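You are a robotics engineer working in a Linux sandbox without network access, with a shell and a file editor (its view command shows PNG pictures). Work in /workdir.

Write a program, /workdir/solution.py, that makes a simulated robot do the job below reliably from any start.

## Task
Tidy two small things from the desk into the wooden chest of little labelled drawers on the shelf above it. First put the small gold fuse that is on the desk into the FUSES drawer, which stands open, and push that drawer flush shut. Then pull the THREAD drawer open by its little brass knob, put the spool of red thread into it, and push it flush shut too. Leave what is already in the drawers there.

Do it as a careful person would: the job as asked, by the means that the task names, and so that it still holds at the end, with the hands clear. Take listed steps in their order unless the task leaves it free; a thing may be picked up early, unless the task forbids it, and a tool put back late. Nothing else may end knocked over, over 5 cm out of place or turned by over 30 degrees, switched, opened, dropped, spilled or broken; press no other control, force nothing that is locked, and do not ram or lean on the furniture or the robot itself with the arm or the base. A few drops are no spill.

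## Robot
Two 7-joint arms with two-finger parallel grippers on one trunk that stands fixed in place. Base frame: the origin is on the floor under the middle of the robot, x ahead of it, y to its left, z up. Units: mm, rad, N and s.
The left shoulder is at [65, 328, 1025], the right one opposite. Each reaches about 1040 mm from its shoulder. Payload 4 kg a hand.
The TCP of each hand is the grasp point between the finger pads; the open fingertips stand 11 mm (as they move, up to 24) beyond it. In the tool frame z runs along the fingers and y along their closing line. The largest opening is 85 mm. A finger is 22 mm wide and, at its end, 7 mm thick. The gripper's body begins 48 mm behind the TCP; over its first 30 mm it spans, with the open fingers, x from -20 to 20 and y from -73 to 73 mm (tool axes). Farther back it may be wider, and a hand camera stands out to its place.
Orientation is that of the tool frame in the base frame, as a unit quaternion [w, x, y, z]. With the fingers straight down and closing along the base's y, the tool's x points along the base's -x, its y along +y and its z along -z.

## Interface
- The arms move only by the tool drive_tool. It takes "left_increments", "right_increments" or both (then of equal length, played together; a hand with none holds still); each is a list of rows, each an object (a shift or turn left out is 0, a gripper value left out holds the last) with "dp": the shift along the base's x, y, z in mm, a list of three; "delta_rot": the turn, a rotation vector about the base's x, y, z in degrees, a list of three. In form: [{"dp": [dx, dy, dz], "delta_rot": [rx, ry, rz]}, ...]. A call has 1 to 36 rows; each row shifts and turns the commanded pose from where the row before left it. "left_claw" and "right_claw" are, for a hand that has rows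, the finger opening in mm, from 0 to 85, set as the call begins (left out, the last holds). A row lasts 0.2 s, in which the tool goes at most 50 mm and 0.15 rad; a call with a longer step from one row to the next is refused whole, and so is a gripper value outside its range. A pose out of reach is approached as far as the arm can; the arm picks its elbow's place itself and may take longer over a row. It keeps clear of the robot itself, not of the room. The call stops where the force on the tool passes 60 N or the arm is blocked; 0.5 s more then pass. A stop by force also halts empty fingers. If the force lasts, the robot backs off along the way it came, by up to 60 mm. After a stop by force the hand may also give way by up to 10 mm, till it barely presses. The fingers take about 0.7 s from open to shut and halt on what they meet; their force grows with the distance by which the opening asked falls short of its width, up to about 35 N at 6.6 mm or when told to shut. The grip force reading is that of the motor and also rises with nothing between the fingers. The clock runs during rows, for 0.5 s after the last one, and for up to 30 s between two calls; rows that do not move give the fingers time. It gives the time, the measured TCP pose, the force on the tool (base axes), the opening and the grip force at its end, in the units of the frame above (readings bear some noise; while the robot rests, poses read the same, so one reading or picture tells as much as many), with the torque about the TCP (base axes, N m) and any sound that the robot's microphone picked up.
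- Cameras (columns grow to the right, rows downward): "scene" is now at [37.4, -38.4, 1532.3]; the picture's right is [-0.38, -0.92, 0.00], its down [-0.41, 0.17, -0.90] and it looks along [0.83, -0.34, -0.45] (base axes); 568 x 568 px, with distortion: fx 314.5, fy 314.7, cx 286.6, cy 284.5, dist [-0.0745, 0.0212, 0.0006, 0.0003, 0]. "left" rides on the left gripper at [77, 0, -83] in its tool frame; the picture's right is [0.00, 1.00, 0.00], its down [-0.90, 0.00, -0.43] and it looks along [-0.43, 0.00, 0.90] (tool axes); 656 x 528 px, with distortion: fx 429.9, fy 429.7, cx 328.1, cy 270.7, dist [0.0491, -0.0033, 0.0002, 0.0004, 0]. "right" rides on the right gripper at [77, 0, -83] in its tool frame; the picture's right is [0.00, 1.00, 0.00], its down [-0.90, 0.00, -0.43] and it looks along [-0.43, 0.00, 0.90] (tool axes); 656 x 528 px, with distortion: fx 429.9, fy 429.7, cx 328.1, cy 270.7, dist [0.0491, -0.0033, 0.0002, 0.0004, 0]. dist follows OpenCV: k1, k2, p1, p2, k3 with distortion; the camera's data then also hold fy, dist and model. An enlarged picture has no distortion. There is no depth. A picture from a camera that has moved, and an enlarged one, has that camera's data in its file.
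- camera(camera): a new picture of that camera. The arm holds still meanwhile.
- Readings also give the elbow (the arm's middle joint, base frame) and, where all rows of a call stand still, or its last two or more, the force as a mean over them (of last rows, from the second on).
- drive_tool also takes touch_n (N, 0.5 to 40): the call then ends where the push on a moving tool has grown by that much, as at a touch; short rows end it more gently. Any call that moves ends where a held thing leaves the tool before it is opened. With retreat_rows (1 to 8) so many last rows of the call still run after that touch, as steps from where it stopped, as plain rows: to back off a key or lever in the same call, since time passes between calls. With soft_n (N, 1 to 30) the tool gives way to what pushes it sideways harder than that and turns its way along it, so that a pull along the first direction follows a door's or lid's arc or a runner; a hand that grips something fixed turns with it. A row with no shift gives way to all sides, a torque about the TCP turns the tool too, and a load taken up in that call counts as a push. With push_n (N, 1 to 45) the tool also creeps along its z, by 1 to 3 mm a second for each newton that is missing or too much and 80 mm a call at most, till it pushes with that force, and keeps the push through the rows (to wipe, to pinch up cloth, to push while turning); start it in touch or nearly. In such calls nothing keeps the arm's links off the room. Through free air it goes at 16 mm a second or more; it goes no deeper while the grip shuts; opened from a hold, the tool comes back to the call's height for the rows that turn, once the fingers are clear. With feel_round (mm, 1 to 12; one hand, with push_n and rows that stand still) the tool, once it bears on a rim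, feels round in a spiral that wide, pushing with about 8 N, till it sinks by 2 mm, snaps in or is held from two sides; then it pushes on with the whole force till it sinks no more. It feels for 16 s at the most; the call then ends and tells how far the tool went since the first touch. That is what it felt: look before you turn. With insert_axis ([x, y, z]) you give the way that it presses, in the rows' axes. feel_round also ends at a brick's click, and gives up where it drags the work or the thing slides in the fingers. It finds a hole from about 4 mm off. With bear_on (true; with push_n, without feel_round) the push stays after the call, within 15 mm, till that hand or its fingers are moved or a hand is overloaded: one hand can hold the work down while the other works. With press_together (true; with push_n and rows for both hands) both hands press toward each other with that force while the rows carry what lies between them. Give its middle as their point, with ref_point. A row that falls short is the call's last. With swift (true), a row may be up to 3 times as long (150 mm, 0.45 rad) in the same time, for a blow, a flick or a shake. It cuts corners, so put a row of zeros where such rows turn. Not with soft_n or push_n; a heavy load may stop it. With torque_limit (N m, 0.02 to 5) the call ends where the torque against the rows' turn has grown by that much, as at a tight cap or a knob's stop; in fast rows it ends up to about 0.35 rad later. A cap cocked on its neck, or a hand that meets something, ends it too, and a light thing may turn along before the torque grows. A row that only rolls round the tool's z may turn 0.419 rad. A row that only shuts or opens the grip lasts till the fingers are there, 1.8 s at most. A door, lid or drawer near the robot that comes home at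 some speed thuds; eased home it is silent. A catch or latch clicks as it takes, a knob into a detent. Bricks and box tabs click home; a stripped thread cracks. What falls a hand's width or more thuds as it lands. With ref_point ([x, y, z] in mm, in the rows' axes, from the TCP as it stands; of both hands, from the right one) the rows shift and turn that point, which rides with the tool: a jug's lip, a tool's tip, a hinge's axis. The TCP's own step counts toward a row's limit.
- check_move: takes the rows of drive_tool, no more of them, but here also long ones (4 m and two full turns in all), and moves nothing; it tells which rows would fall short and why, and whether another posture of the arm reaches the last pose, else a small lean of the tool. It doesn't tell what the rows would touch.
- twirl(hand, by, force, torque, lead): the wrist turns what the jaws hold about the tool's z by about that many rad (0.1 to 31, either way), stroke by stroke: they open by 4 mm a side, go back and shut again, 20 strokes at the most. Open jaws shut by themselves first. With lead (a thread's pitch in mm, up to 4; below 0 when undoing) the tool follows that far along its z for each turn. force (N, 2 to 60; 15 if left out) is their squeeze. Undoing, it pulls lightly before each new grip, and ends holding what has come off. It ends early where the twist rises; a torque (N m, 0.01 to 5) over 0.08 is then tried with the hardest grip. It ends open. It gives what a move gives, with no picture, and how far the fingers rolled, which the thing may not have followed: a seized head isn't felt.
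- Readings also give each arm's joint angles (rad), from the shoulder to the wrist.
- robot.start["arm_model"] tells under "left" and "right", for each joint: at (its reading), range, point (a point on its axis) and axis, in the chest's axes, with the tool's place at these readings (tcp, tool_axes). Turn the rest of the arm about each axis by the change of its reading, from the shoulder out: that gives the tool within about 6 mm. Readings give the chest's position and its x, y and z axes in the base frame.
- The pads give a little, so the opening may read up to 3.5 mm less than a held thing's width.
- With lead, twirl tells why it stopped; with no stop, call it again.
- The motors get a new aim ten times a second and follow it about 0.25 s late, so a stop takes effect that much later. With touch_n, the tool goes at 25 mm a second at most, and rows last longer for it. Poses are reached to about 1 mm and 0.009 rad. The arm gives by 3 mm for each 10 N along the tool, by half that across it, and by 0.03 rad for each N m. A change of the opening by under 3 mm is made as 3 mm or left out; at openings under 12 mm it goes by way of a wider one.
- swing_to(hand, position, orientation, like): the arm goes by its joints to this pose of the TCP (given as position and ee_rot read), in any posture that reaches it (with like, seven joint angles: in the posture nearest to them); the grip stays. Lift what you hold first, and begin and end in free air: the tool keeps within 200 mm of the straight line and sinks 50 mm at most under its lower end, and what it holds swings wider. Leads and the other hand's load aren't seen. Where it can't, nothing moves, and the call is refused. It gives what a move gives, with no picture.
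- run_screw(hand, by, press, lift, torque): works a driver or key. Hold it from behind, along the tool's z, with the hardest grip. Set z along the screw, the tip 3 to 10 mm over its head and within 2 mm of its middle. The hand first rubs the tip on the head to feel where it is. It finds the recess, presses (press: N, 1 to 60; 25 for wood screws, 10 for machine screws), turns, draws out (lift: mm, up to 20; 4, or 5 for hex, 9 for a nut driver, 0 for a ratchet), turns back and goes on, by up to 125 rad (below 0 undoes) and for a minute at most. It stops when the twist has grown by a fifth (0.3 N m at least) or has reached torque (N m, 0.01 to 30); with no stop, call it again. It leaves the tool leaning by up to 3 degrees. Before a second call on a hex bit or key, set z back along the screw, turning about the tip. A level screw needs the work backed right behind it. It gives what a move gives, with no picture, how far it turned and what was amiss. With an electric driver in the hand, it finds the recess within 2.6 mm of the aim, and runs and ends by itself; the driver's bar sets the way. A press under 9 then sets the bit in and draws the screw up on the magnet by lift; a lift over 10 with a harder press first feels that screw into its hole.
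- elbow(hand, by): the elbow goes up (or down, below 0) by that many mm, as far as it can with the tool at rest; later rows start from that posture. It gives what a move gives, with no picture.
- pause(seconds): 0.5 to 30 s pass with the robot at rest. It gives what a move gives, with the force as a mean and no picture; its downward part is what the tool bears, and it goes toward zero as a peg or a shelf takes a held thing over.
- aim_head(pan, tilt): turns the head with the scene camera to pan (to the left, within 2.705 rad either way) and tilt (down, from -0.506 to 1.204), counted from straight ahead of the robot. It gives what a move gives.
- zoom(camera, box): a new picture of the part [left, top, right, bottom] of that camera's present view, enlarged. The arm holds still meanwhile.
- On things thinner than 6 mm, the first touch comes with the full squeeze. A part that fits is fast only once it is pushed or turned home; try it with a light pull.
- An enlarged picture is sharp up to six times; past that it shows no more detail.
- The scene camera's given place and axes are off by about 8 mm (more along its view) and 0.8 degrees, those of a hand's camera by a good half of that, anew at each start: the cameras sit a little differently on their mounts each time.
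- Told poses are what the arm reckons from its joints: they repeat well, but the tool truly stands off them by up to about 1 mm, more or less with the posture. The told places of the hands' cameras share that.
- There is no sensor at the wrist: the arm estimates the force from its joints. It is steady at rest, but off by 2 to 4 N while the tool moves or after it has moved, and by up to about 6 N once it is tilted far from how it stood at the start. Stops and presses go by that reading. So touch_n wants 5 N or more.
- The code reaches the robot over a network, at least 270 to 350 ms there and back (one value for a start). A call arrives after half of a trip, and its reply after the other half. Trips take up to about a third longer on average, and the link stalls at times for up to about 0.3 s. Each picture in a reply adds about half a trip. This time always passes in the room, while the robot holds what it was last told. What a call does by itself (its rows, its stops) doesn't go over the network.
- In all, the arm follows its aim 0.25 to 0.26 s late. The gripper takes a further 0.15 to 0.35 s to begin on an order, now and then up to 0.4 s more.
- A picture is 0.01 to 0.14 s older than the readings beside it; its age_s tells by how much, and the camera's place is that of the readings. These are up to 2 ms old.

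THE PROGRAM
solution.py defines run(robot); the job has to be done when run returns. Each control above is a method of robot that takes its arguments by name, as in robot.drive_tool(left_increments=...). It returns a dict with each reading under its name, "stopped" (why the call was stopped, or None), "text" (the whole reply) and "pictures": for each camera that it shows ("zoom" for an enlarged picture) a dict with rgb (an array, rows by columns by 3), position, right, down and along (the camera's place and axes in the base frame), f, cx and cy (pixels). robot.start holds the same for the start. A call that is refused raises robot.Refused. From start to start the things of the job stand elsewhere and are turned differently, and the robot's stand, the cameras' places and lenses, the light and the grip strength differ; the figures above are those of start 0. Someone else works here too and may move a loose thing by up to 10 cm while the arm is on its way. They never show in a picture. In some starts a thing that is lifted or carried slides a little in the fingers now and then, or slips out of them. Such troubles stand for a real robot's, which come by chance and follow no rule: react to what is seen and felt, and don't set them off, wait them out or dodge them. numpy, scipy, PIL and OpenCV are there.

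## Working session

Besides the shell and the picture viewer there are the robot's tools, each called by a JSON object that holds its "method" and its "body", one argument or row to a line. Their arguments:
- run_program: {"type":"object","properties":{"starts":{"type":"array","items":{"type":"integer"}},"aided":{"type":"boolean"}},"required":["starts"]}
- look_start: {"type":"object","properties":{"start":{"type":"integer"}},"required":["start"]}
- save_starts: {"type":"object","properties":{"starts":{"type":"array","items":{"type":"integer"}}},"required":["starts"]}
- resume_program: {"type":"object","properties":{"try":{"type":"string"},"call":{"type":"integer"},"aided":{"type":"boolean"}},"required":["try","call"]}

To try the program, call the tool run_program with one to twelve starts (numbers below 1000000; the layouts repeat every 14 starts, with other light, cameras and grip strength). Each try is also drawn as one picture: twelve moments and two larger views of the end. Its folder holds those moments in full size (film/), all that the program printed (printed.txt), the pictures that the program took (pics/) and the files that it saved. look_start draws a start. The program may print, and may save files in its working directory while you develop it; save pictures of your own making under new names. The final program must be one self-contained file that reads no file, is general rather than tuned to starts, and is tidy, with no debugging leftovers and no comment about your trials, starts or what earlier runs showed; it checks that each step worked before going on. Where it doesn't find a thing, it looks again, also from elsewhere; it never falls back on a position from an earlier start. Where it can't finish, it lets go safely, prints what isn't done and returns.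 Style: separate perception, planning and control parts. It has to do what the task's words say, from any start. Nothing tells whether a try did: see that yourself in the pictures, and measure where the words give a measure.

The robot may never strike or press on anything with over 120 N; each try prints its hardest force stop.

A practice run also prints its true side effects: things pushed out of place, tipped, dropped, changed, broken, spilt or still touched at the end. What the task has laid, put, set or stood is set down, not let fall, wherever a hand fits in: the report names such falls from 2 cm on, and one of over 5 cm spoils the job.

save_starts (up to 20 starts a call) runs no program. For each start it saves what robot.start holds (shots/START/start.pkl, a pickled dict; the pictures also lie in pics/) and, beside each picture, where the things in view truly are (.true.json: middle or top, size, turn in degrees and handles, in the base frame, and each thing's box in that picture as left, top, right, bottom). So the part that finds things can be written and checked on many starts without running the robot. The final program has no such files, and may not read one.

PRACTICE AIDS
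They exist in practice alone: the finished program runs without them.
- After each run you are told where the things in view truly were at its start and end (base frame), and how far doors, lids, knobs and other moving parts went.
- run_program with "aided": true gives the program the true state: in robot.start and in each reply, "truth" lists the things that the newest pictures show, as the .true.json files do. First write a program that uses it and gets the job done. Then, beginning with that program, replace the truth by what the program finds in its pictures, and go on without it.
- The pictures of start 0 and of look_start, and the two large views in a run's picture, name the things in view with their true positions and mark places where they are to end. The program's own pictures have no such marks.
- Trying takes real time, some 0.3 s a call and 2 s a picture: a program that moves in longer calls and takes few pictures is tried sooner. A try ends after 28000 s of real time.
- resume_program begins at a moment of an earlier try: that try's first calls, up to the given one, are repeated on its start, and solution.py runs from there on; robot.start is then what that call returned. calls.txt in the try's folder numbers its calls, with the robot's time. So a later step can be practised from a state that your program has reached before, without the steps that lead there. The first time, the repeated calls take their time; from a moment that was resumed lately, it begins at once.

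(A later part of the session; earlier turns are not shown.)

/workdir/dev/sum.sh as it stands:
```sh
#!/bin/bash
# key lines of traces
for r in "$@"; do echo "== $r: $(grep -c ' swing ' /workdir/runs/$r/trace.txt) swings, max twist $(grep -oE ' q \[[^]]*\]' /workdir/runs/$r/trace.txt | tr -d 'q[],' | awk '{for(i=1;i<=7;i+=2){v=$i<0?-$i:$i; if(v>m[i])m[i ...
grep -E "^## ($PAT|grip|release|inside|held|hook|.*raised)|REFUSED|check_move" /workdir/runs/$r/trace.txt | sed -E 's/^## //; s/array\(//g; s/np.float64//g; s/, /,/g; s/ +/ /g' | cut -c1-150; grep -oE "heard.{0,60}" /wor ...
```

{"method": "run_program", "body": {
  "starts": [48,64,53],
  "aided": true
}}

```text
start 48: the program ran to its end; ended at 188 s after 72 calls; force stops 0; side effects: none; picture: runs/019_start48/film.png
truly, at the start (base frame, mm): plug fuse middle [769.0, -220.0, 774.0], turned -30.0 degrees; fuses drawer middle [734.0, -601.0, 1261.0], slid to 110.0 (shut 0.0, open 115.0); thread drawer middle [737.0, -753.0, 1261.0], slid to 0.0 (shut 0.0, open 115.0); thread spool middle [503.0, -459.0, 782.0], turned -33.0 degrees; reading glasses middle [410.0, -481.0, 769.0], turned -135.0 degrees; right hearing aid middle [577.0, -336.0, 765.0], turned -135.0 degrees; brooch middle [311.0, -580.0, 766.0], turned -135.0 degrees
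truly, at the end (base frame, mm): plug fuse middle [769.0, -220.0, 774.0], turned -30.0 degrees; fuses drawer middle [734.0, -601.0, 1261.0], slid to 110.0 (shut 0.0, open 115.0); thread drawer middle [737.0, -753.0, 1261.0], slid to 0.0 (shut 0.0, open 115.0); thread spool middle [503.0, -459.0, 782.0], turned -33.0 degrees; reading glasses middle [410.0, -481.0, 769.0], turned -135.0 degrees; brooch middle [311.0, -580.0, 766.0], turned -135.0 degrees; ultrasonic cleaner clean key middle [483.0, -660.0, 793.0], slid to -0.0 (shut 0.0, open 4.0); ultrasonic cleaner lid middle [578.0, -691.0, 862.0], turned to -0.0 degrees (shut 0.0, open 105.0); Monday evening lid middle [339.0, -723.0, 784.0], turned to -0.0 degrees (shut 0.0, open 125.0); Tuesday evening lid middle [320.0, -742.0, 784.0], turned to -0.0 degrees (shut 0.0, open 125.0); Wednesday evening lid middle [302.0, -760.0, 784.0], turned to -0.0 degrees (shut 0.0, open 125.0); ultrasonic cleaner middle [560.0, -674.0, 807.0], turned -135.0 degrees; Thursday evening lid middle [284.0, -779.0, 784.0], turned to -0.0 degrees (shut 0.0, open 125.0); evening pill box middle [284.0, -779.0, 771.0], turned -135.0 degrees; Friday evening lid middle [265.0, -797.0, 784.0], turned to -0.0 degrees (shut 0.0, open 125.0); right hearing aid middle [577.0, -336.0, 765.0], turned -135.0 degrees
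truly, parts that move: fuses drawer slides from 0 (shut) to 115 (open) mm: 110 at the start, 110 to 110 on the way, 110 at the end; thread drawer slides from 0 (shut) to 115 (open) mm: 0 at the start, 0 to 0 on the way, 0 at the end; ultrasonic cleaner clean key slides from 0 (shut) to 4 (open) mm: -0 at the start, -0 to -0 on the way, -0 at the end; ultrasonic cleaner lid turns from 0 (shut) to 105 (open) degrees: -0 at the start, -0 to -0 on the way, -0 at the end; Monday evening lid turns from 0 (shut) to 125 (open) degrees: -0 at the start, -0 to -0 on the way, -0 at the end; Tuesday evening lid turns from 0 (shut) to 125 (open) degrees: -0 at the start, -0 to -0 on the way, -0 at the end; Wednesday evening lid turns from 0 (shut) to 125 (open) degrees: -0 at the start, -0 to -0 on the way, -0 at the end; hearing aid dryer dry key slides from 0 (shut) to 4 (open) mm: -0 at the start, -0 to -0 on the way, -0 at the end
Stopped: the fuse is out of reach. Not done: put the fuse into the FUSES drawer; push the FUSES drawer shut; pull the THREAD drawer open and put the spool into it; push the THREAD drawer shut.

start 64: the program ran to its end; ended at 127 s after 40 calls; force stops 0; side effects: none; picture: runs/019_start64/film.png
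truly, at the start (base frame, mm): plug fuse middle [872.0, 242.0, 774.0], turned 72.0 degrees; fuses drawer middle [894.0, 44.0, 1261.0], slid to 110.0 (shut 0.0, open 115.0); thread drawer middle [1004.0, -61.0, 1261.0], slid to 0.0 (shut 0.0, open 115.0); thread spool middle [558.0, 60.0, 782.0], turned -124.0 degrees; brooch middle [580.0, -240.0, 766.0], turned -90.0 degrees; rechargeable battery middle [580.0, -463.0, 766.0], turned -90.0 degrees; pill cup middle [600.0, 470.0, 780.0], turned -90.0 degrees
truly, at the end (base frame, mm): plug fuse middle [872.0, 242.0, 774.0], turned 72.0 degrees; fuses drawer middle [894.0, 44.0, 1261.0], slid to 110.0 (shut 0.0, open 115.0); thread drawer middle [1004.0, -61.0, 1261.0], slid to 0.0 (shut 0.0, open 115.0); thread spool middle [558.0, 60.0, 782.0], turned -124.0 degrees; rechargeable battery middle [580.0, -508.0, 766.0], turned -90.0 degrees; rechargeable battery middle [580.0, -553.0, 766.0], turned -90.0 degrees; rechargeable battery middle [580.0, -463.0, 766.0], turned -90.0 degrees; pill cup middle [600.0, 470.0, 780.0], turned -90.0 degrees; shopping list middle [580.0, -680.0, 761.0], its own corners [[506.0, -636.0, 760.0], [515.0, -736.0, 761.0], [654.0, -724.0, 760.0], [645.0, -624.0, 760.0]], 100% lying open; plant mister trigger middle [743.0, 664.0, 964.0], turned to -0.0 degrees (shut 0.0, open 24.0); plant mister middle [712.0, 676.0, 908.0], turned 70.0 degrees
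truly, parts that move: fuses drawer slides from 0 (shut) to 115 (open) mm: 110 at the start, 110 to 110 on the way, 110 at the end; thread drawer slides from 0 (shut) to 115 (open) mm: 0 at the start, 0 to 0 on the way, 0 at the end; plant mister trigger turns from 0 (shut) to 24 (open) degrees: -0 at the start, -0 to -0 on the way, -0 at the end; chalk drawer slides from 0 (shut) to 115 (open) mm: 0 at the start, 0 to 0 on the way, 0 at the end; spares drawer slides from 0 (shut) to 115 (open) mm: 0 at the start, 0 to 0 on the way, 0 at the end; magnets drawer slides from 0 (shut) to 115 (open) mm: 0 at the start, 0 to 0 on the way, 0 at the end; dice drawer slides from 0 (shut) to 115 (open) mm: 0 at the start, 0 to 0 on the way, 0 at the end; rings drawer slides from 0 (shut) to 115 (open) mm: 0 at the start, 0 to 0 on the way, 0 at the end
Stopped: the fuse is out of reach. Not done: put the fuse into the FUSES drawer; push the FUSES drawer shut; pull the THREAD drawer open and put the spool into it; push the THREAD drawer shut.

start 53: the program ran to its end; ended at 134 s after 44 calls; force stops 0; side effects: none; picture: runs/019_start53/film.png
truly, at the start (base frame, mm): plug fuse middle [686.0, 132.0, 774.0], turned 57.0 degrees; fuses drawer middle [894.0, -156.0, 1261.0], slid to 110.0 (shut 0.0, open 115.0); thread drawer middle [1004.0, -261.0, 1261.0], slid to 0.0 (shut 0.0, open 115.0); thread spool middle [672.0, -106.0, 782.0], turned -4.0 degrees; reading glasses middle [580.0, -300.0, 769.0], turned -90.0 degrees; pill cup middle [600.0, 270.0, 780.0], turned -90.0 degrees; plant mister trigger middle [743.0, 464.0, 964.0], turned to -0.0 degrees (shut 0.0, open 24.0); brooch middle [580.0, -440.0, 766.0], turned -90.0 degrees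; plant mister middle [712.0, 476.0, 908.0], turned 70.0 degrees
truly, at the end (base frame, mm): plug fuse middle [686.0, 132.0, 774.0], turned 57.0 degrees; fuses drawer middle [894.0, -156.0, 1261.0], slid to 110.0 (shut 0.0, open 115.0); thread drawer middle [1004.0, -261.0, 1261.0], slid to 0.0 (shut 0.0, open 115.0); thread spool middle [672.0, -106.0, 782.0], turned -4.0 degrees; brooch middle [580.0, -440.0, 766.0], turned -90.0 degrees; plant mister middle [712.0, 476.0, 908.0], turned 70.0 degrees; plant mister trigger middle [743.0, 464.0, 964.0], turned to -0.0 degrees (shut 0.0, open 24.0); rechargeable battery middle [580.0, -663.0, 766.0], turned -90.0 degrees; rechargeable battery middle [580.0, -708.0, 766.0], turned -90.0 degrees; reading glasses middle [580.0, -300.0, 769.0], turned -90.0 degrees
truly, parts that move: fuses drawer slides from 0 (shut) to 115 (open) mm: 110 at the start, 110 to 110 on the way, 110 at the end; thread drawer slides from 0 (shut) to 115 (open) mm: 0 at the start, 0 to 0 on the way, 0 at the end; plant mister trigger turns from 0 (shut) to 24 (open) degrees: -0 at the start, -0 to -0 on the way, -0 at the end; magnets drawer slides from 0 (shut) to 115 (open) mm: 0 at the start, 0 to 0 on the way, 0 at the end; chalk drawer slides from 0 (shut) to 115 (open) mm: 0 at the start, 0 to 0 on the way, 0 at the end; rings drawer slides from 0 (shut) to 115 (open) mm: 0 at the start, 0 to 0 on the way, 0 at the end; spares drawer slides from 0 (shut) to 115 (open) mm: 0 at the start, 0 to 0 on the way, 0 at the end; beads drawer slides from 0 (shut) to 115 (open) mm: 0 at the start, 0 to 0 on the way, 0 at the end
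Stopped: the fuse is out of reach. Not done: put the fuse into the FUSES drawer; push the FUSES drawer shut; pull the THREAD drawer open and put the spool into it; push the THREAD drawer shut.
```

```bash
cd /workdir && PAT='survey|FAKE|set_down|fit 1' dev/sum.sh 019_start48 019_start64 019_start53 | cut -c1-130
```

```text
== 019_start48: 35 swings, max twist 0.9 0.5 2.3 2
14 swing_to REFUSED swing_to was refused: it found no way there; nothing moved
16 swing_to REFUSED swing_to was refused: it found no way there; nothing moved
17 swing_to REFUSED swing_to was refused: it found no way there; nothing moved
inside FUSES []
42 swing_to REFUSED swing_to was refused: it found no way there; nothing moved
43 swing_to REFUSED swing_to was refused: it found no way there; nothing moved
44 swing_to REFUSED swing_to was refused: it found no way there; nothing moved
46 swing_to REFUSED swing_to was refused: it found no way there; nothing moved
48 swing_to REFUSED swing_to was refused: it found no way there; nothing moved
50 swing_to REFUSED swing_to was refused: it found no way there; nothing moved
52 swing_to REFUSED swing_to was refused: it found no way there; nothing moved
54 swing_to REFUSED swing_to was refused: it found no way there; nothing moved
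56 swing_to REFUSED swing_to was refused: it found no way there; nothing moved
58 swing_to REFUSED swing_to was refused: it found no way there; nothing moved
survey fuse [ 776.2 -219.4 750. ] z 761.25 ('free',1.0,1.0,'err',[ 0.4,-0. , 1.2]))
choose_grip raised Trouble the fuse is out of reach
== 019_start64: 19 swings, max twist 0.8 0.1 1.8 1.9
inside FUSES []
survey fuse [881.7 243.7 750. ] z 760.25 ('free',1.0,1.0,'err',[0.2,1. ,0.2]))
choose_grip raised Trouble the fuse is out of reach
== 019_start53: 23 swings, max twist 1.1 0.1 1.9 1.9
inside FUSES []
survey fuse [691. 137.7 750. ] z 760.0 ('free',1.0,1.0,'err',[ 0.4,-0.3, 0. ]))
choose_grip raised Trouble the fuse is out of reach
```

```bash
cd /workdir && ls && wc -l src/*.py && cat dev/build.sh dev/aside.py && ls dev && ls -d runs/* 2>/dev/null | tail -5; ls -d */ 
```

```text
__pycache__
dev
pics
runs
shots
solution.py
src
start0
  203 src/a_base.py
  312 src/b_chest.py
  127 src/c_desk.py
  191 src/c_things.py
  295 src/f_arm.py
  208 src/g_plan.py
  182 src/m_control.py
  315 src/p_job.py
 1833 total
#!/bin/bash
cd /workdir; cat src/[a-z]_*.py dev/trace.py "$@" > solution.py; python3 -m py_compile solution.py
_ASIDE = set(); _pg = plan_grips; _pu = Job.pick_up
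def plan_grips(arm, chest, desk, kind, *a):
    return (g for g in _pg(arm, chest, desk, kind, *a) if kind.name in _ASIDE or not g.for_drawer)
def _pu2(self, site, grip):
    _pu(self, site, grip); _ASIDE.add(site.kind.name)
Job.pick_up = _pu2
aside.py
ba.py
build.sh
cam.py
clean_v1.txt
collect.py
common.py
ed.py
explib.py
falsecheck.py
kin.py
lib.py
main.py
mont.py
moved.py
slip.py
sum.sh
t1.py
t10.py
t11.py
t12.py
t13.py
t14.py
t2.py
t3.py
t4.py
t5.py
t6.py
t7.py
t8.py
t9.py
tr.sh
trace.py
runs/018_start49
runs/018_start55
runs/019_start48
runs/019_start53
runs/019_start64
__pycache__/
dev/
pics/
runs/
shots/
src/
start0/
```

```bash
cd /workdir && cat src/a_base.py src/b_chest.py
```

```text
"""Tidy a fuse and a spool of thread from the desk into their labelled drawers.

Parts, in this order: shapes and geometry, perception, planning, control, the job.
Lengths are in mm, forces in N, and headings and pitches in degrees.
"""
from dataclasses import dataclass, field, replace
from functools import lru_cache
from itertools import chain, combinations, islice, takewhile

import cv2
import numpy as np
from scipy import ndimage
from scipy.optimize import least_squares, minimize
from scipy.spatial.distance import cdist
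from scipy.spatial.transform import Rotation

# ======================================================================================
# Shapes and geometry
# ======================================================================================

UP = np.array([0.0, 0.0, 1.0])

# A drawer's axes: x into the chest, y to the left, z up, from the middle of its label.
CELL = np.array([105.0, 85.0])      # pitch of the drawers, across and up
LABEL = np.array([31.3, 7.5])       # half width and half height of a label
DRAWER_HALF_WIDTH, DRAWER_LENGTH, DRAWER_WALL = 46.5, 155.0, 5.0
RIM_Z, FLOOR_Z, UNDERSIDE_Z = 17.0, -50.0, -55.0
KNOB_Z, KNOB_RADIUS, KNOB_HEAD, KNOB_LENGTH = -30.0, 10.0, 24.0, 32.0
DRAWER_TRAVEL = 115.0
SHELF_LEDGE, SHELF_DROP = 75.0, 95.0    # the shelf's front edge, and its underside below the lowest labels
BRACKET_DROP = 70.0
PAD_HALF_WIDTH, PAD_LENGTH, WIDE_OPEN = 11.0, 37.5, 85.0


class Trouble(Exception):
    """A step did not work."""


class NoWay(Trouble):
    """The robot refused a call; nothing has moved."""


class Missed(Trouble):
    """A thing was not caught, or got away, near a place."""

    def __init__(self, message, place):
        super().__init__(message)
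        self.place = place


def unit(vector):
    return np.asarray(vector, float) / np.linalg.norm(vector)


def turn(axis, degrees):
    return Rotation.from_euler(axis, degrees, degrees=True).as_matrix()


def heading_of(vector):
    return float(np.degrees(np.arctan2(vector[1], vector[0])))


def wrap(degrees):
    return (degrees + 180.0) % 360.0 - 180.0


def tool_axes(heading, pitch, roll=0.0):
    """Fingers along the heading and pitched below level, with the hand's camera on top."""
    level = np.array([[0.0, 0.0, 1.0], [0.0, -1.0, 0.0], [1.0, 0.0, 0.0]])
    return turn("z", heading) @ turn("y", pitch) @ level @ turn("z", roll)


def ring(count):
    angles = np.linspace(0.0, 2 * np.pi, count, endpoint=False)
    return np.c_[np.cos(angles), np.sin(angles), np.zeros(count)]


@dataclass
class Pose:
    """A place with axes (as columns), in the base frame unless said otherwise."""
    origin: np.ndarray
    axes: np.ndarray

    def out(self, local):
        return np.asarray(local, float) @ self.axes.T + self.origin

    def into(self, points):
        return (np.asarray(points, float) - self.origin) @ self.axes

    def shifted(self, shift):
        return Pose(self.origin + shift, self.axes)

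    def at(self, local):
        return Pose(self.out(local), self.axes)

    def toward(self, other, share):
        spin = Rotation.from_matrix(other.axes @ self.axes.T).as_rotvec()
        return Pose(self.origin + share * (other.origin - self.origin),
                    Rotation.from_rotvec(share * spin).as_matrix() @ self.axes)

    def distance(self, other):
        """The shift in mm and the turn in rad between two poses."""
        return (np.linalg.norm(other.origin - self.origin),
                Rotation.from_matrix(other.axes @ self.axes.T).magnitude())


@dataclass(frozen=True)
class Colour:
    """A hue (degrees) and its spread, its least strength against a grey ground, and the most as a multiple."""
    hue: float
    spread: float
    strength: float
    excess: float


@dataclass(frozen=True)
class Kind:
    """A small thing as a stack of cylinders (colour, radius, bottom, top) about its middle."""
    name: str
    parts: tuple
    own_colour: Colour      # which tells it from its neighbours
    grip_heights: tuple     # of the fingers' lowest corner over its lower end, best first
    lying_grip: float       # the same, along it, when it is taken lying
    slant: float            # by which its top end dips when it lies
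    max_tilt: float         # at which it may be let go in the drawer

    @property
    def colours(self):
        return list(dict.fromkeys(part[0] for part in self.parts))

    @property
    def radius(self):
        return max(part[1] for part in self.parts)

    @property
    def half_height(self):
        return self.parts[-1][3]

    @property
    def reversible(self):
        return self.parts[0][:2] == self.parts[-1][:2]

    def rims(self, count=24):
        """For each part, points round its two ends."""
        return np.array([np.vstack([ring(count) * radius + [0, 0, z] for z in (bottom, top)])
                         for _, radius, bottom, top in self.parts])

    def points(self):
        return np.vstack([ring(24) * radius + [0, 0, z] for _, radius, bottom, top in self.parts
                          for z in np.linspace(bottom, top, int((top - bottom) / 5) + 2)])


BRASS, GLASS = Colour(60.0, 15.0, 0.32, 6.0), Colour(175.0, 35.0, 0.1, 7.0)
WOOD, RED = Colour(35.0, 15.0, 0.28, 5.0), Colour(-8.0, 24.0, 0.22, 14.0)
FUSE = Kind("fuse", ((GLASS, 14.0, -14.0, -3.0), (BRASS, 10.5, -3.0, 14.0)), BRASS,
            grip_heights=(14.5,), lying_grip=16.0, slant=11.5, max_tilt=45.0)
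SPOOL = Kind("spool", ((WOOD, 15.0, -22.0, -19.0), (RED, 13.0, -19.0, 19.0), (WOOD, 15.0, 19.0, 22.0)), RED,
             grip_heights=(26.0, 30.0), lying_grip=26.0, slant=0.0, max_tilt=10.0)


def fingertip(opening):
    """How far the fingertips stand beyond the TCP."""
    return np.sqrt(57.5 ** 2 - (opening / 2 - 5.7) ** 2) - 33.0


def box_points(x, y, z, step=3.0):
    spans = [np.linspace(low, high, int(np.ceil((high - low) / step)) + 1) for low, high in (x, y, z)]
    points = np.reshape(np.meshgrid(*spans), (3, -1)).T
    return points[((points == points.min(0)) | (points == points.max(0))).any(1)]


def bar_points(start, end, half_thickness, half_width):
    """A link of a finger, between two places in the tool's y and z."""
    length, along = np.linalg.norm(np.subtract(end, start)), unit(np.subtract(end, start))
    points = box_points((-half_width, half_width), (-half_thickness, half_thickness),
                        (-0.7 * half_thickness, length + 0.7 * half_thickness))
    return np.c_[points[:, 0], start + points[:, 2:] * along + points[:, 1:2] * [along[1], -along[0]]]


@lru_cache(None)
def finger_parts(opening):
    """Points on the outside of each link of the two fingers, in the tool frame."""
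    half, tip = opening / 2, fingertip(opening)
    swing = np.arctan2(half - 5.7, tip + 33.0) - np.arctan2(37.0, 44.0)
    crank = (30.6 + 31.5 * np.cos(swing) - 3.8 * np.sin(swing), -83.5 - 31.5 * np.sin(swing) - 3.8 * np.cos(swing))
    knuckle, heel = (half + 25.5, tip - 51.0), (half + 7.5, tip - 44.5)
    parts = [box_points((-PAD_HALF_WIDTH, PAD_HALF_WIDTH), (half, half + 7), (tip - PAD_LENGTH, tip)),
             box_points((-8, 8), (half + 7, half + 13), (tip - 40, tip - 6)),
             bar_points(knuckle, crank, 5.5, 13.5), bar_points((13.2, -77.5), heel, 6.0, 19.5),
             bar_points(heel, knuckle, 6.0, 8.0)]
    return parts + [part * [1, -1, 1] for part in parts]


@lru_cache(None)
def hand_points(opening):
    """Points on the outside of the gripper, its camera and the wrist, in the tool frame."""
    rounds = [(39, z) for z in range(-97, -140, -8)] + [(46, z) for z in range(-140, -300, -12)]
    boxes = [((-20, 20), (-42, 42), (-97, -63)), ((-68, -38), (-20, 20), (-117, -78)),
             ((66, 102), (-21, 21), (-100, -61)), ((40, 80), (-47, 47), (-160, -135))]
    return np.vstack(finger_parts(opening) + [ring(32) * radius + [0, 0, z] for radius, z in rounds]
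                     + [box_points(*box, step=6.0) for box in boxes])


# ======================================================================================
# Perception: pictures
# ======================================================================================

class View:
    """A picture with its camera. The mount error is shared by all views of that camera."""

    def __init__(self, picture, mount_error=None):
        self.rgb = np.ascontiguousarray(picture["rgb"], np.uint8)
        self.size = np.array(self.rgb.shape[1::-1])
        self.focal = np.array([picture["f"], picture.get("fy", picture["f"])], float)
        self.centre = np.array([picture["cx"], picture["cy"]], float)
        self.dist = np.array(picture.get("dist", np.zeros(5)), float)
        axes = np.c_[picture["right"], picture["down"], picture["along"]]
        self.told = Pose(np.array(picture["position"], float), Rotation.from_matrix(axes).as_matrix())
        self.mount_error = np.zeros(6) if mount_error is None else mount_error
        self.clear = np.ones(self.rgb.shape[:2], np.float32)

    def hide(self, parts):
        """Mark the pixels that these convex parts (of the robot's own hand) cover."""
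        for points in parts:
            hull = cv2.convexHull(np.clip(self.project(points), -2000, 2000).astype(np.int32))
            cv2.fillConvexPoly(self.clear, hull, 0.0)
        self.clear = cv2.erode(self.clear, np.ones((9, 9), np.uint8))

    def pose(self, error=None):
        error = self.mount_error if error is None else error
        return Pose(self.told.out(error[:3]),
                    self.told.axes @ Rotation.from_rotvec(error[3:], degrees=True).as_matrix())

    def project(self, points, error=None):
        local = self.pose(error).into(points)
        x, y = np.moveaxis(local[..., :2] / np.maximum(local[..., 2:], 1e-3), -1, 0)
        k1, k2, p1, p2, k3 = self.dist
        r2 = np.minimum(x * x + y * y, 3.0)
        radial = 1 + r2 * (k1 + r2 * (k2 + r2 * k3))
        bent = np.stack([x * radial + 2 * p1 * x * y + p2 * (r2 + 2 * x * x),
                         y * radial + 2 * p2 * x * y + p1 * (r2 + 2 * y * y)], -1)
        return bent * self.focal + self.centre

    def rays(self, pixels):
        matrix = np.array([[self.focal[0], 0, self.centre[0]], [0, self.focal[1], self.centre[1]], [0, 0, 1]])
        flat = cv2.undistortPoints(np.reshape(pixels, (-1, 1, 2)).astype(float), matrix, self.dist)[:, 0]
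        return np.c_[flat, np.ones(len(flat))] @ self.pose().axes.T

    def on_level(self, pixels, z):
        """Where the pixels' rays meet the level plane at height z."""
        rays, eye = self.rays(pixels), self.pose().origin
        return eye + rays * (z - eye[2]) / np.minimum(rays[:, 2:], -1e-3)

    def shows(self, points, margin=0.0):
        pixels = self.project(points)
        return ((pixels >= margin) & (pixels <= self.size - 1 - margin)).all(-1)

    def sample(self, image, points, outside=0.0):
        """The values of an image of this view at a 2D array of points."""
        pixels = np.clip(self.project(points), -9, 9999).astype(np.float32)
        return cv2.remap(image, pixels, None, cv2.INTER_LINEAR, borderValue=(outside,) * 3)


def blur(image, sigma):
    return cv2.GaussianBlur(np.asarray(image, np.float32), (0, 0), sigma)


def plane_grid(origin, rows_axis, columns_axis, rows, columns):
    return origin + np.multiply.outer(rows, rows_axis)[:, None] + np.multiply.outer(columns, columns_axis)[None]


# ======================================================================================
# Perception: the chest of drawers
# ======================================================================================

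MOUNT_SPREAD = np.repeat([6.0, 0.8], 3)     # how far a camera may sit off its told place (mm, degrees)
POSE_SPREAD = np.repeat([0.5, 0.1], 3)      # and how much more each told pose may stray
LEGIBLE = 0.6
LABEL_CORNERS = np.c_[np.zeros(4), LABEL * [[1, 1], [-1, 1], [-1, -1], [1, -1]]]


@dataclass
class Chest:
    """The plane of the shut fronts, with its origin on the label of cell (0, 0)."""
    origin: np.ndarray
    heading: float
    cells: list = field(default_factory=list)
    openings: dict = field(default_factory=dict)

    @property
    def frame(self):
        return Pose(self.origin, turn("z", self.heading))

    def slot(self, cell):
        return self.frame.at([0.0, *(CELL * cell)])

    def drawer(self, cell, opening=None):
        return self.slot(cell).at([-(self.openings.get(cell, 0.0) if opening is None else opening), 0, 0])


def paleness(view):
    return view.rgb[..., 2].astype(np.float32)


def label_blobs(view):
    """Middles and areas (px) of oblong pale patches on a wood-coloured ground."""
    pale, rgb = blur(paleness(view), 0.7), view.rgb.astype(np.float32)
    span = int(view.focal[0] / 20) | 1
    ground = cv2.medianBlur(pale.astype(np.uint8), min(2 * span + 1, 151)).astype(np.float32)
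    close = np.ones((3, int(view.focal[0] / 110) | 1), np.uint8)
    mask = cv2.morphologyEx((pale > 1.7 * ground + 12).astype(np.uint8), cv2.MORPH_CLOSE, close)
    blobs = []
    for contour in cv2.findContours(mask, cv2.RETR_EXTERNAL, cv2.CHAIN_APPROX_SIMPLE)[0]:
        middle, sides, _ = cv2.minAreaRect(contour)
        short, long = sorted(np.add(sides, 1.0))
        if not (0.025 < long / view.focal[0] < 0.2 and 2.0 < long / short < 7.0):
            continue
        x, y, w, h = cv2.boundingRect(contour)
        around = rgb[max(y - h, 0):y + 2 * h, max(x - h, 0):x + w + h].reshape(-1, 3)
        red, green, blue = np.median(around, axis=0)
        if w > h and red > 1.15 * green > 1.15 * blue:
            blobs.append([*middle, long * short])
    return np.reshape(blobs, (-1, 3))


def whole_block(cells):
    """All cells of the rows and columns that the given ones span."""
    columns, rows = (range(min(index), max(index) + 1) for index in zip(*cells))
    return [(column, row) for column in columns for row in rows]


def guess_chest(view):
    """The upright plane on which most label blobs fall into the drawers' lattice."""
    blobs = label_blobs(view)
    if len(blobs) < 6:
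        return None
    rays, eye = view.rays(blobs[:, :2]), view.pose().origin
    depths = np.arange(350.0, 1500.0, 4.0)
    best_score, best = 0.0, None
    for heading in heading_of(np.median(rays, axis=0)) + np.arange(-60.0, 60.0):
        local = rays @ turn("z", heading)
        ahead = np.maximum(local[:, 0], 0.05)
        spots = depths[:, None, None] * (local[:, 1:] / ahead[:, None])
        areas = blobs[:, 2] * (depths[:, None] / view.focal[0]) ** 2 / ahead ** 3
        weights = np.exp(-2 * np.log(areas / (4.8 * LABEL.prod())) ** 2)
        phases = (np.exp(2j * np.pi * spots / CELL) * weights[..., None]).sum(1)
        scores = np.abs(phases).sum(1) / 2
        k = scores.argmax()
        if scores[k] > best_score:
            best_score, best = scores[k], (heading, depths[k], np.angle(phases[k]) / (2 * np.pi) * CELL, spots[k])
    if best_score < 4.0:
        return None
    heading, depth, offset, spots = best
    steps = (spots - offset) / CELL
    cells = np.round(steps)[(np.abs(steps - np.round(steps)) * CELL).max(1) < 12].astype(int)
    if len(cells) < 6:
        return None
    filled = np.zeros(np.ptp(cells, axis=0) + 1, bool)
    filled[tuple((cells - cells.min(0)).T)] = True
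    groups = ndimage.label(filled)[0]
    block = np.argwhere(groups == np.bincount(groups[filled]).argmax()) + cells.min(0)
    if len(block) < 6 or np.ptp(block, axis=0).min() < 1:
        return None
    return Chest(eye + turn("z", heading) @ [depth, *offset], heading, whole_block(block))


def label_patch(view, drawer, margin, step):
    """The drawer's front around its label, seen square on."""
    across, up = (np.arange(-round((half + margin) / step), round((half + margin) / step) + 1) * step
                  for half in LABEL)
    return view.sample(paleness(view), plane_grid(drawer.origin, -UP, -drawer.axes[:, 1], up, across))


def edge_line(patch, expected, span):
    """The line (offset, slope) along which the patch turns pale, going down its rows near a given one."""
    first = int(round(expected)) - 6
    band = np.gradient(blur(patch, 1.0), axis=0)[first:first + 13, span]
    peak = np.clip(band.argmax(0), 2, 10)
    near = np.arange(-2, 3)[:, None] + peak
    weights = np.maximum(np.take_along_axis(band, near, 0), 1e-3) ** 2
    rows = first + (weights * near).sum(0) / weights.sum(0)
    slope, offset = np.polyfit(span, rows, 1)
    return offset, slope, np.std(rows - offset - slope * span)


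def measure_label(view, drawer, reach):
    """The pixels of the corners of the label that lies within reach of its expected place, or None."""
    step, border = 0.5, 5.0
    if not view.shows(drawer.out(LABEL_CORNERS * 1.1), 3).all():
        return None
    patch = label_patch(view, drawer, reach + border, step)
    rim, (wide, high) = int(border / step), np.round(2 * LABEL / step).astype(int)
    template = np.pad(np.ones((high, wide), np.float32), rim)
    filled = cv2.morphologyEx(patch, cv2.MORPH_CLOSE, np.ones((9, 13), np.uint8))
    _, likeness, _, (left, top) = cv2.minMaxLoc(cv2.matchTemplate(filled, template, cv2.TM_CCOEFF_NORMED))
    if likeness < 0.8:
        return None
    left, top, (rows, columns) = left + rim, top + rim, patch.shape
    along, down = np.arange(left + 6, left + wide - 6), np.arange(top + 4, top + high - 4)
    lines = [edge_line(filled, top - 0.5, along), edge_line(-filled, top + high - 0.5, along),
             edge_line(filled.T, left - 0.5, down), edge_line(-filled.T, left + wide - 0.5, down)]
    if max(line[2] for line in lines) > 1.0:
        return None
    corners = []
    for level, side in ((0, 2), (0, 3), (1, 3), (1, 2)):
        row = lines[level][0] + lines[level][1] * (left if side == 2 else left + wide)
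        column = lines[side][0] + lines[side][1] * (top + high / 2)
        corners.append([0.0, ((columns - 1) / 2 - column) * step, ((rows - 1) / 2 - row) * step])
    return view.project(drawer.out(corners))


def middle_of(corners):
    """Where the diagonals of a quadrangle cross."""
    share = np.linalg.solve(np.c_[corners[2] - corners[0], corners[1] - corners[3]], corners[1] - corners[0])[0]
    return corners[0] + share * (corners[2] - corners[0])


def shut_labels(view, chest, cells, reach):
    """The middles of the shut drawers' labels that a view shows: in the chest's frame, and as pixels."""
    found = [(cell, measure_label(view, chest.slot(cell), reach)) for cell in cells
             if chest.openings.get(cell, 0.0) < 0.5]
    found = [(cell, corners) for cell, corners in found if corners is not None]
    return (np.array([[0.0, *(CELL * cell)] for cell, _ in found]),
            np.array([middle_of(corners) for _, corners in found]))


def fit_chest(views, chest, reach):
    """Refit the chest's place and the mount error of the views' camera to the labels; tells whether they fit."""
    seen = [(view, *shut_labels(view, chest, chest.cells, reach)) for view in views]
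    seen = [sight for sight in seen if len(sight[1]) >= 3]
    if len(seen) < min(len(views), 3):
        return False

    def misses(x):
        frame, mount, strays = Pose(x[:3], turn("z", x[3])), x[4:10], x[10:].reshape(-1, 6)
        terms = [(view.project(frame.out(local), mount + stray) - pixels).ravel() / 0.3
                 for (view, local, pixels), stray in zip(seen, strays)]
        return np.concatenate(terms + [mount / MOUNT_SPREAD, (strays / POSE_SPREAD).ravel()])

    first = np.r_[chest.origin, chest.heading, views[0].mount_error, np.zeros(6 * len(seen))]
    fit = least_squares(misses, first, loss="soft_l1", f_scale=2.0)
    if np.median(np.abs(fit.fun)) > 3.0:
        return False
    chest.origin, chest.heading = fit.x[:3], fit.x[3]
    views[0].mount_error[:] = fit.x[4:10]
    return True


def measure_opening(view, chest, cell):
    """How far a drawer stands out, judged against the shut ones around it, and its label's corners; or None."""
    local, pixels = shut_labels(view, chest, [other for other in chest.cells
                                              if 0 < np.abs(np.subtract(other, cell)).max() <= 2], 5.0)
    error = view.mount_error
    if len(local) >= 2:
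        error = least_squares(lambda e: np.r_[(view.project(chest.frame.out(local), e) - pixels).ravel() / 0.3,
                                              (e - view.mount_error) / (2 * POSE_SPREAD)], error, loss="soft_l1").x

    def misses(opening, corners):
        drawer = chest.drawer(cell, opening[0])
        middle = view.project(drawer.origin, error) - middle_of(corners)
        outline = view.project(drawer.out(LABEL_CORNERS), error) - corners - middle
        scale = np.linalg.norm(drawer.origin - view.pose().origin) / view.focal[0]
        return scale * np.r_[middle, 0.15 * outline.ravel()]

    best_miss, best = 2.0, None
    for guess in np.arange(0.0, DRAWER_TRAVEL + 5, 8.0):
        corners = measure_label(view, chest.drawer(cell, guess), 6.0)
        if corners is not None:
            fit = least_squares(misses, [guess], args=(corners,))
            if np.linalg.norm(fit.fun) < best_miss and fit.x[0] > -15.0:
                best_miss, best = np.linalg.norm(fit.fun), (float(fit.x[0]), corners)
    return best


def inked_part(ink):
    """The part of an image that bears ink, at a standard size, with its mean taken off."""
    rows, columns = (np.flatnonzero((ink > 0.5).any(axis)) for axis in (1, 0))
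    if len(rows) < 3 or len(columns) < 3:
        return np.zeros((16, 96), np.float32)
    part = blur(cv2.resize(ink[rows[0]:rows[-1] + 1, columns[0]:columns[-1] + 1], (96, 16),
                           interpolation=cv2.INTER_AREA), 1.0)
    return (part - part.mean()) / np.linalg.norm(part - part.mean())


@lru_cache(None)
def printed(word):
    canvas = np.zeros((120, 80 * len(word) + 40), np.uint8)
    cv2.putText(canvas, word, (20, 95), cv2.FONT_HERSHEY_SIMPLEX, 3.0, 255, 10, cv2.LINE_AA)
    return inked_part(canvas.astype(np.float32) / 255)


def word_likeness(view, corners, word):
    """How much the label with these corners reads like the word, from -1 to 1."""
    target = np.float32([[-5, -5], [245, -5], [245, 57], [-5, 57]])
    patch = cv2.warpPerspective(paleness(view), cv2.getPerspectiveTransform(np.float32(corners), target), (240, 52),
                                flags=cv2.INTER_CUBIC)
    dark, pale = np.percentile(patch, [3, 90])
    return float((inked_part(np.clip((pale - patch) / max(pale - dark, 1.0), 0, 1)) * printed(word)).sum())


def read_drawers(view, chest, words):
    """Note which drawers there are and which stand open; give the cells of those that bear the words."""
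    labels = {cell: measure_opening(view, chest, cell) for cell in chest.cells}
    labels = {cell: label for cell, label in labels.items() if label is not None}
    chest.cells = whole_block(labels or chest.cells)
    chest.openings.update({cell: opening for cell, (opening, _) in labels.items() if opening > 30.0})
    found = {}
    for word in words:
        scores = {cell: word_likeness(view, corners, word) for cell, (_, corners) in labels.items()}
        best, second = (sorted(scores.values(), reverse=True) + [0.0, 0.0])[:2]
        if best > LEGIBLE and best > second + 0.2:
            found[word] = max(scores, key=scores.get)
    return found
```

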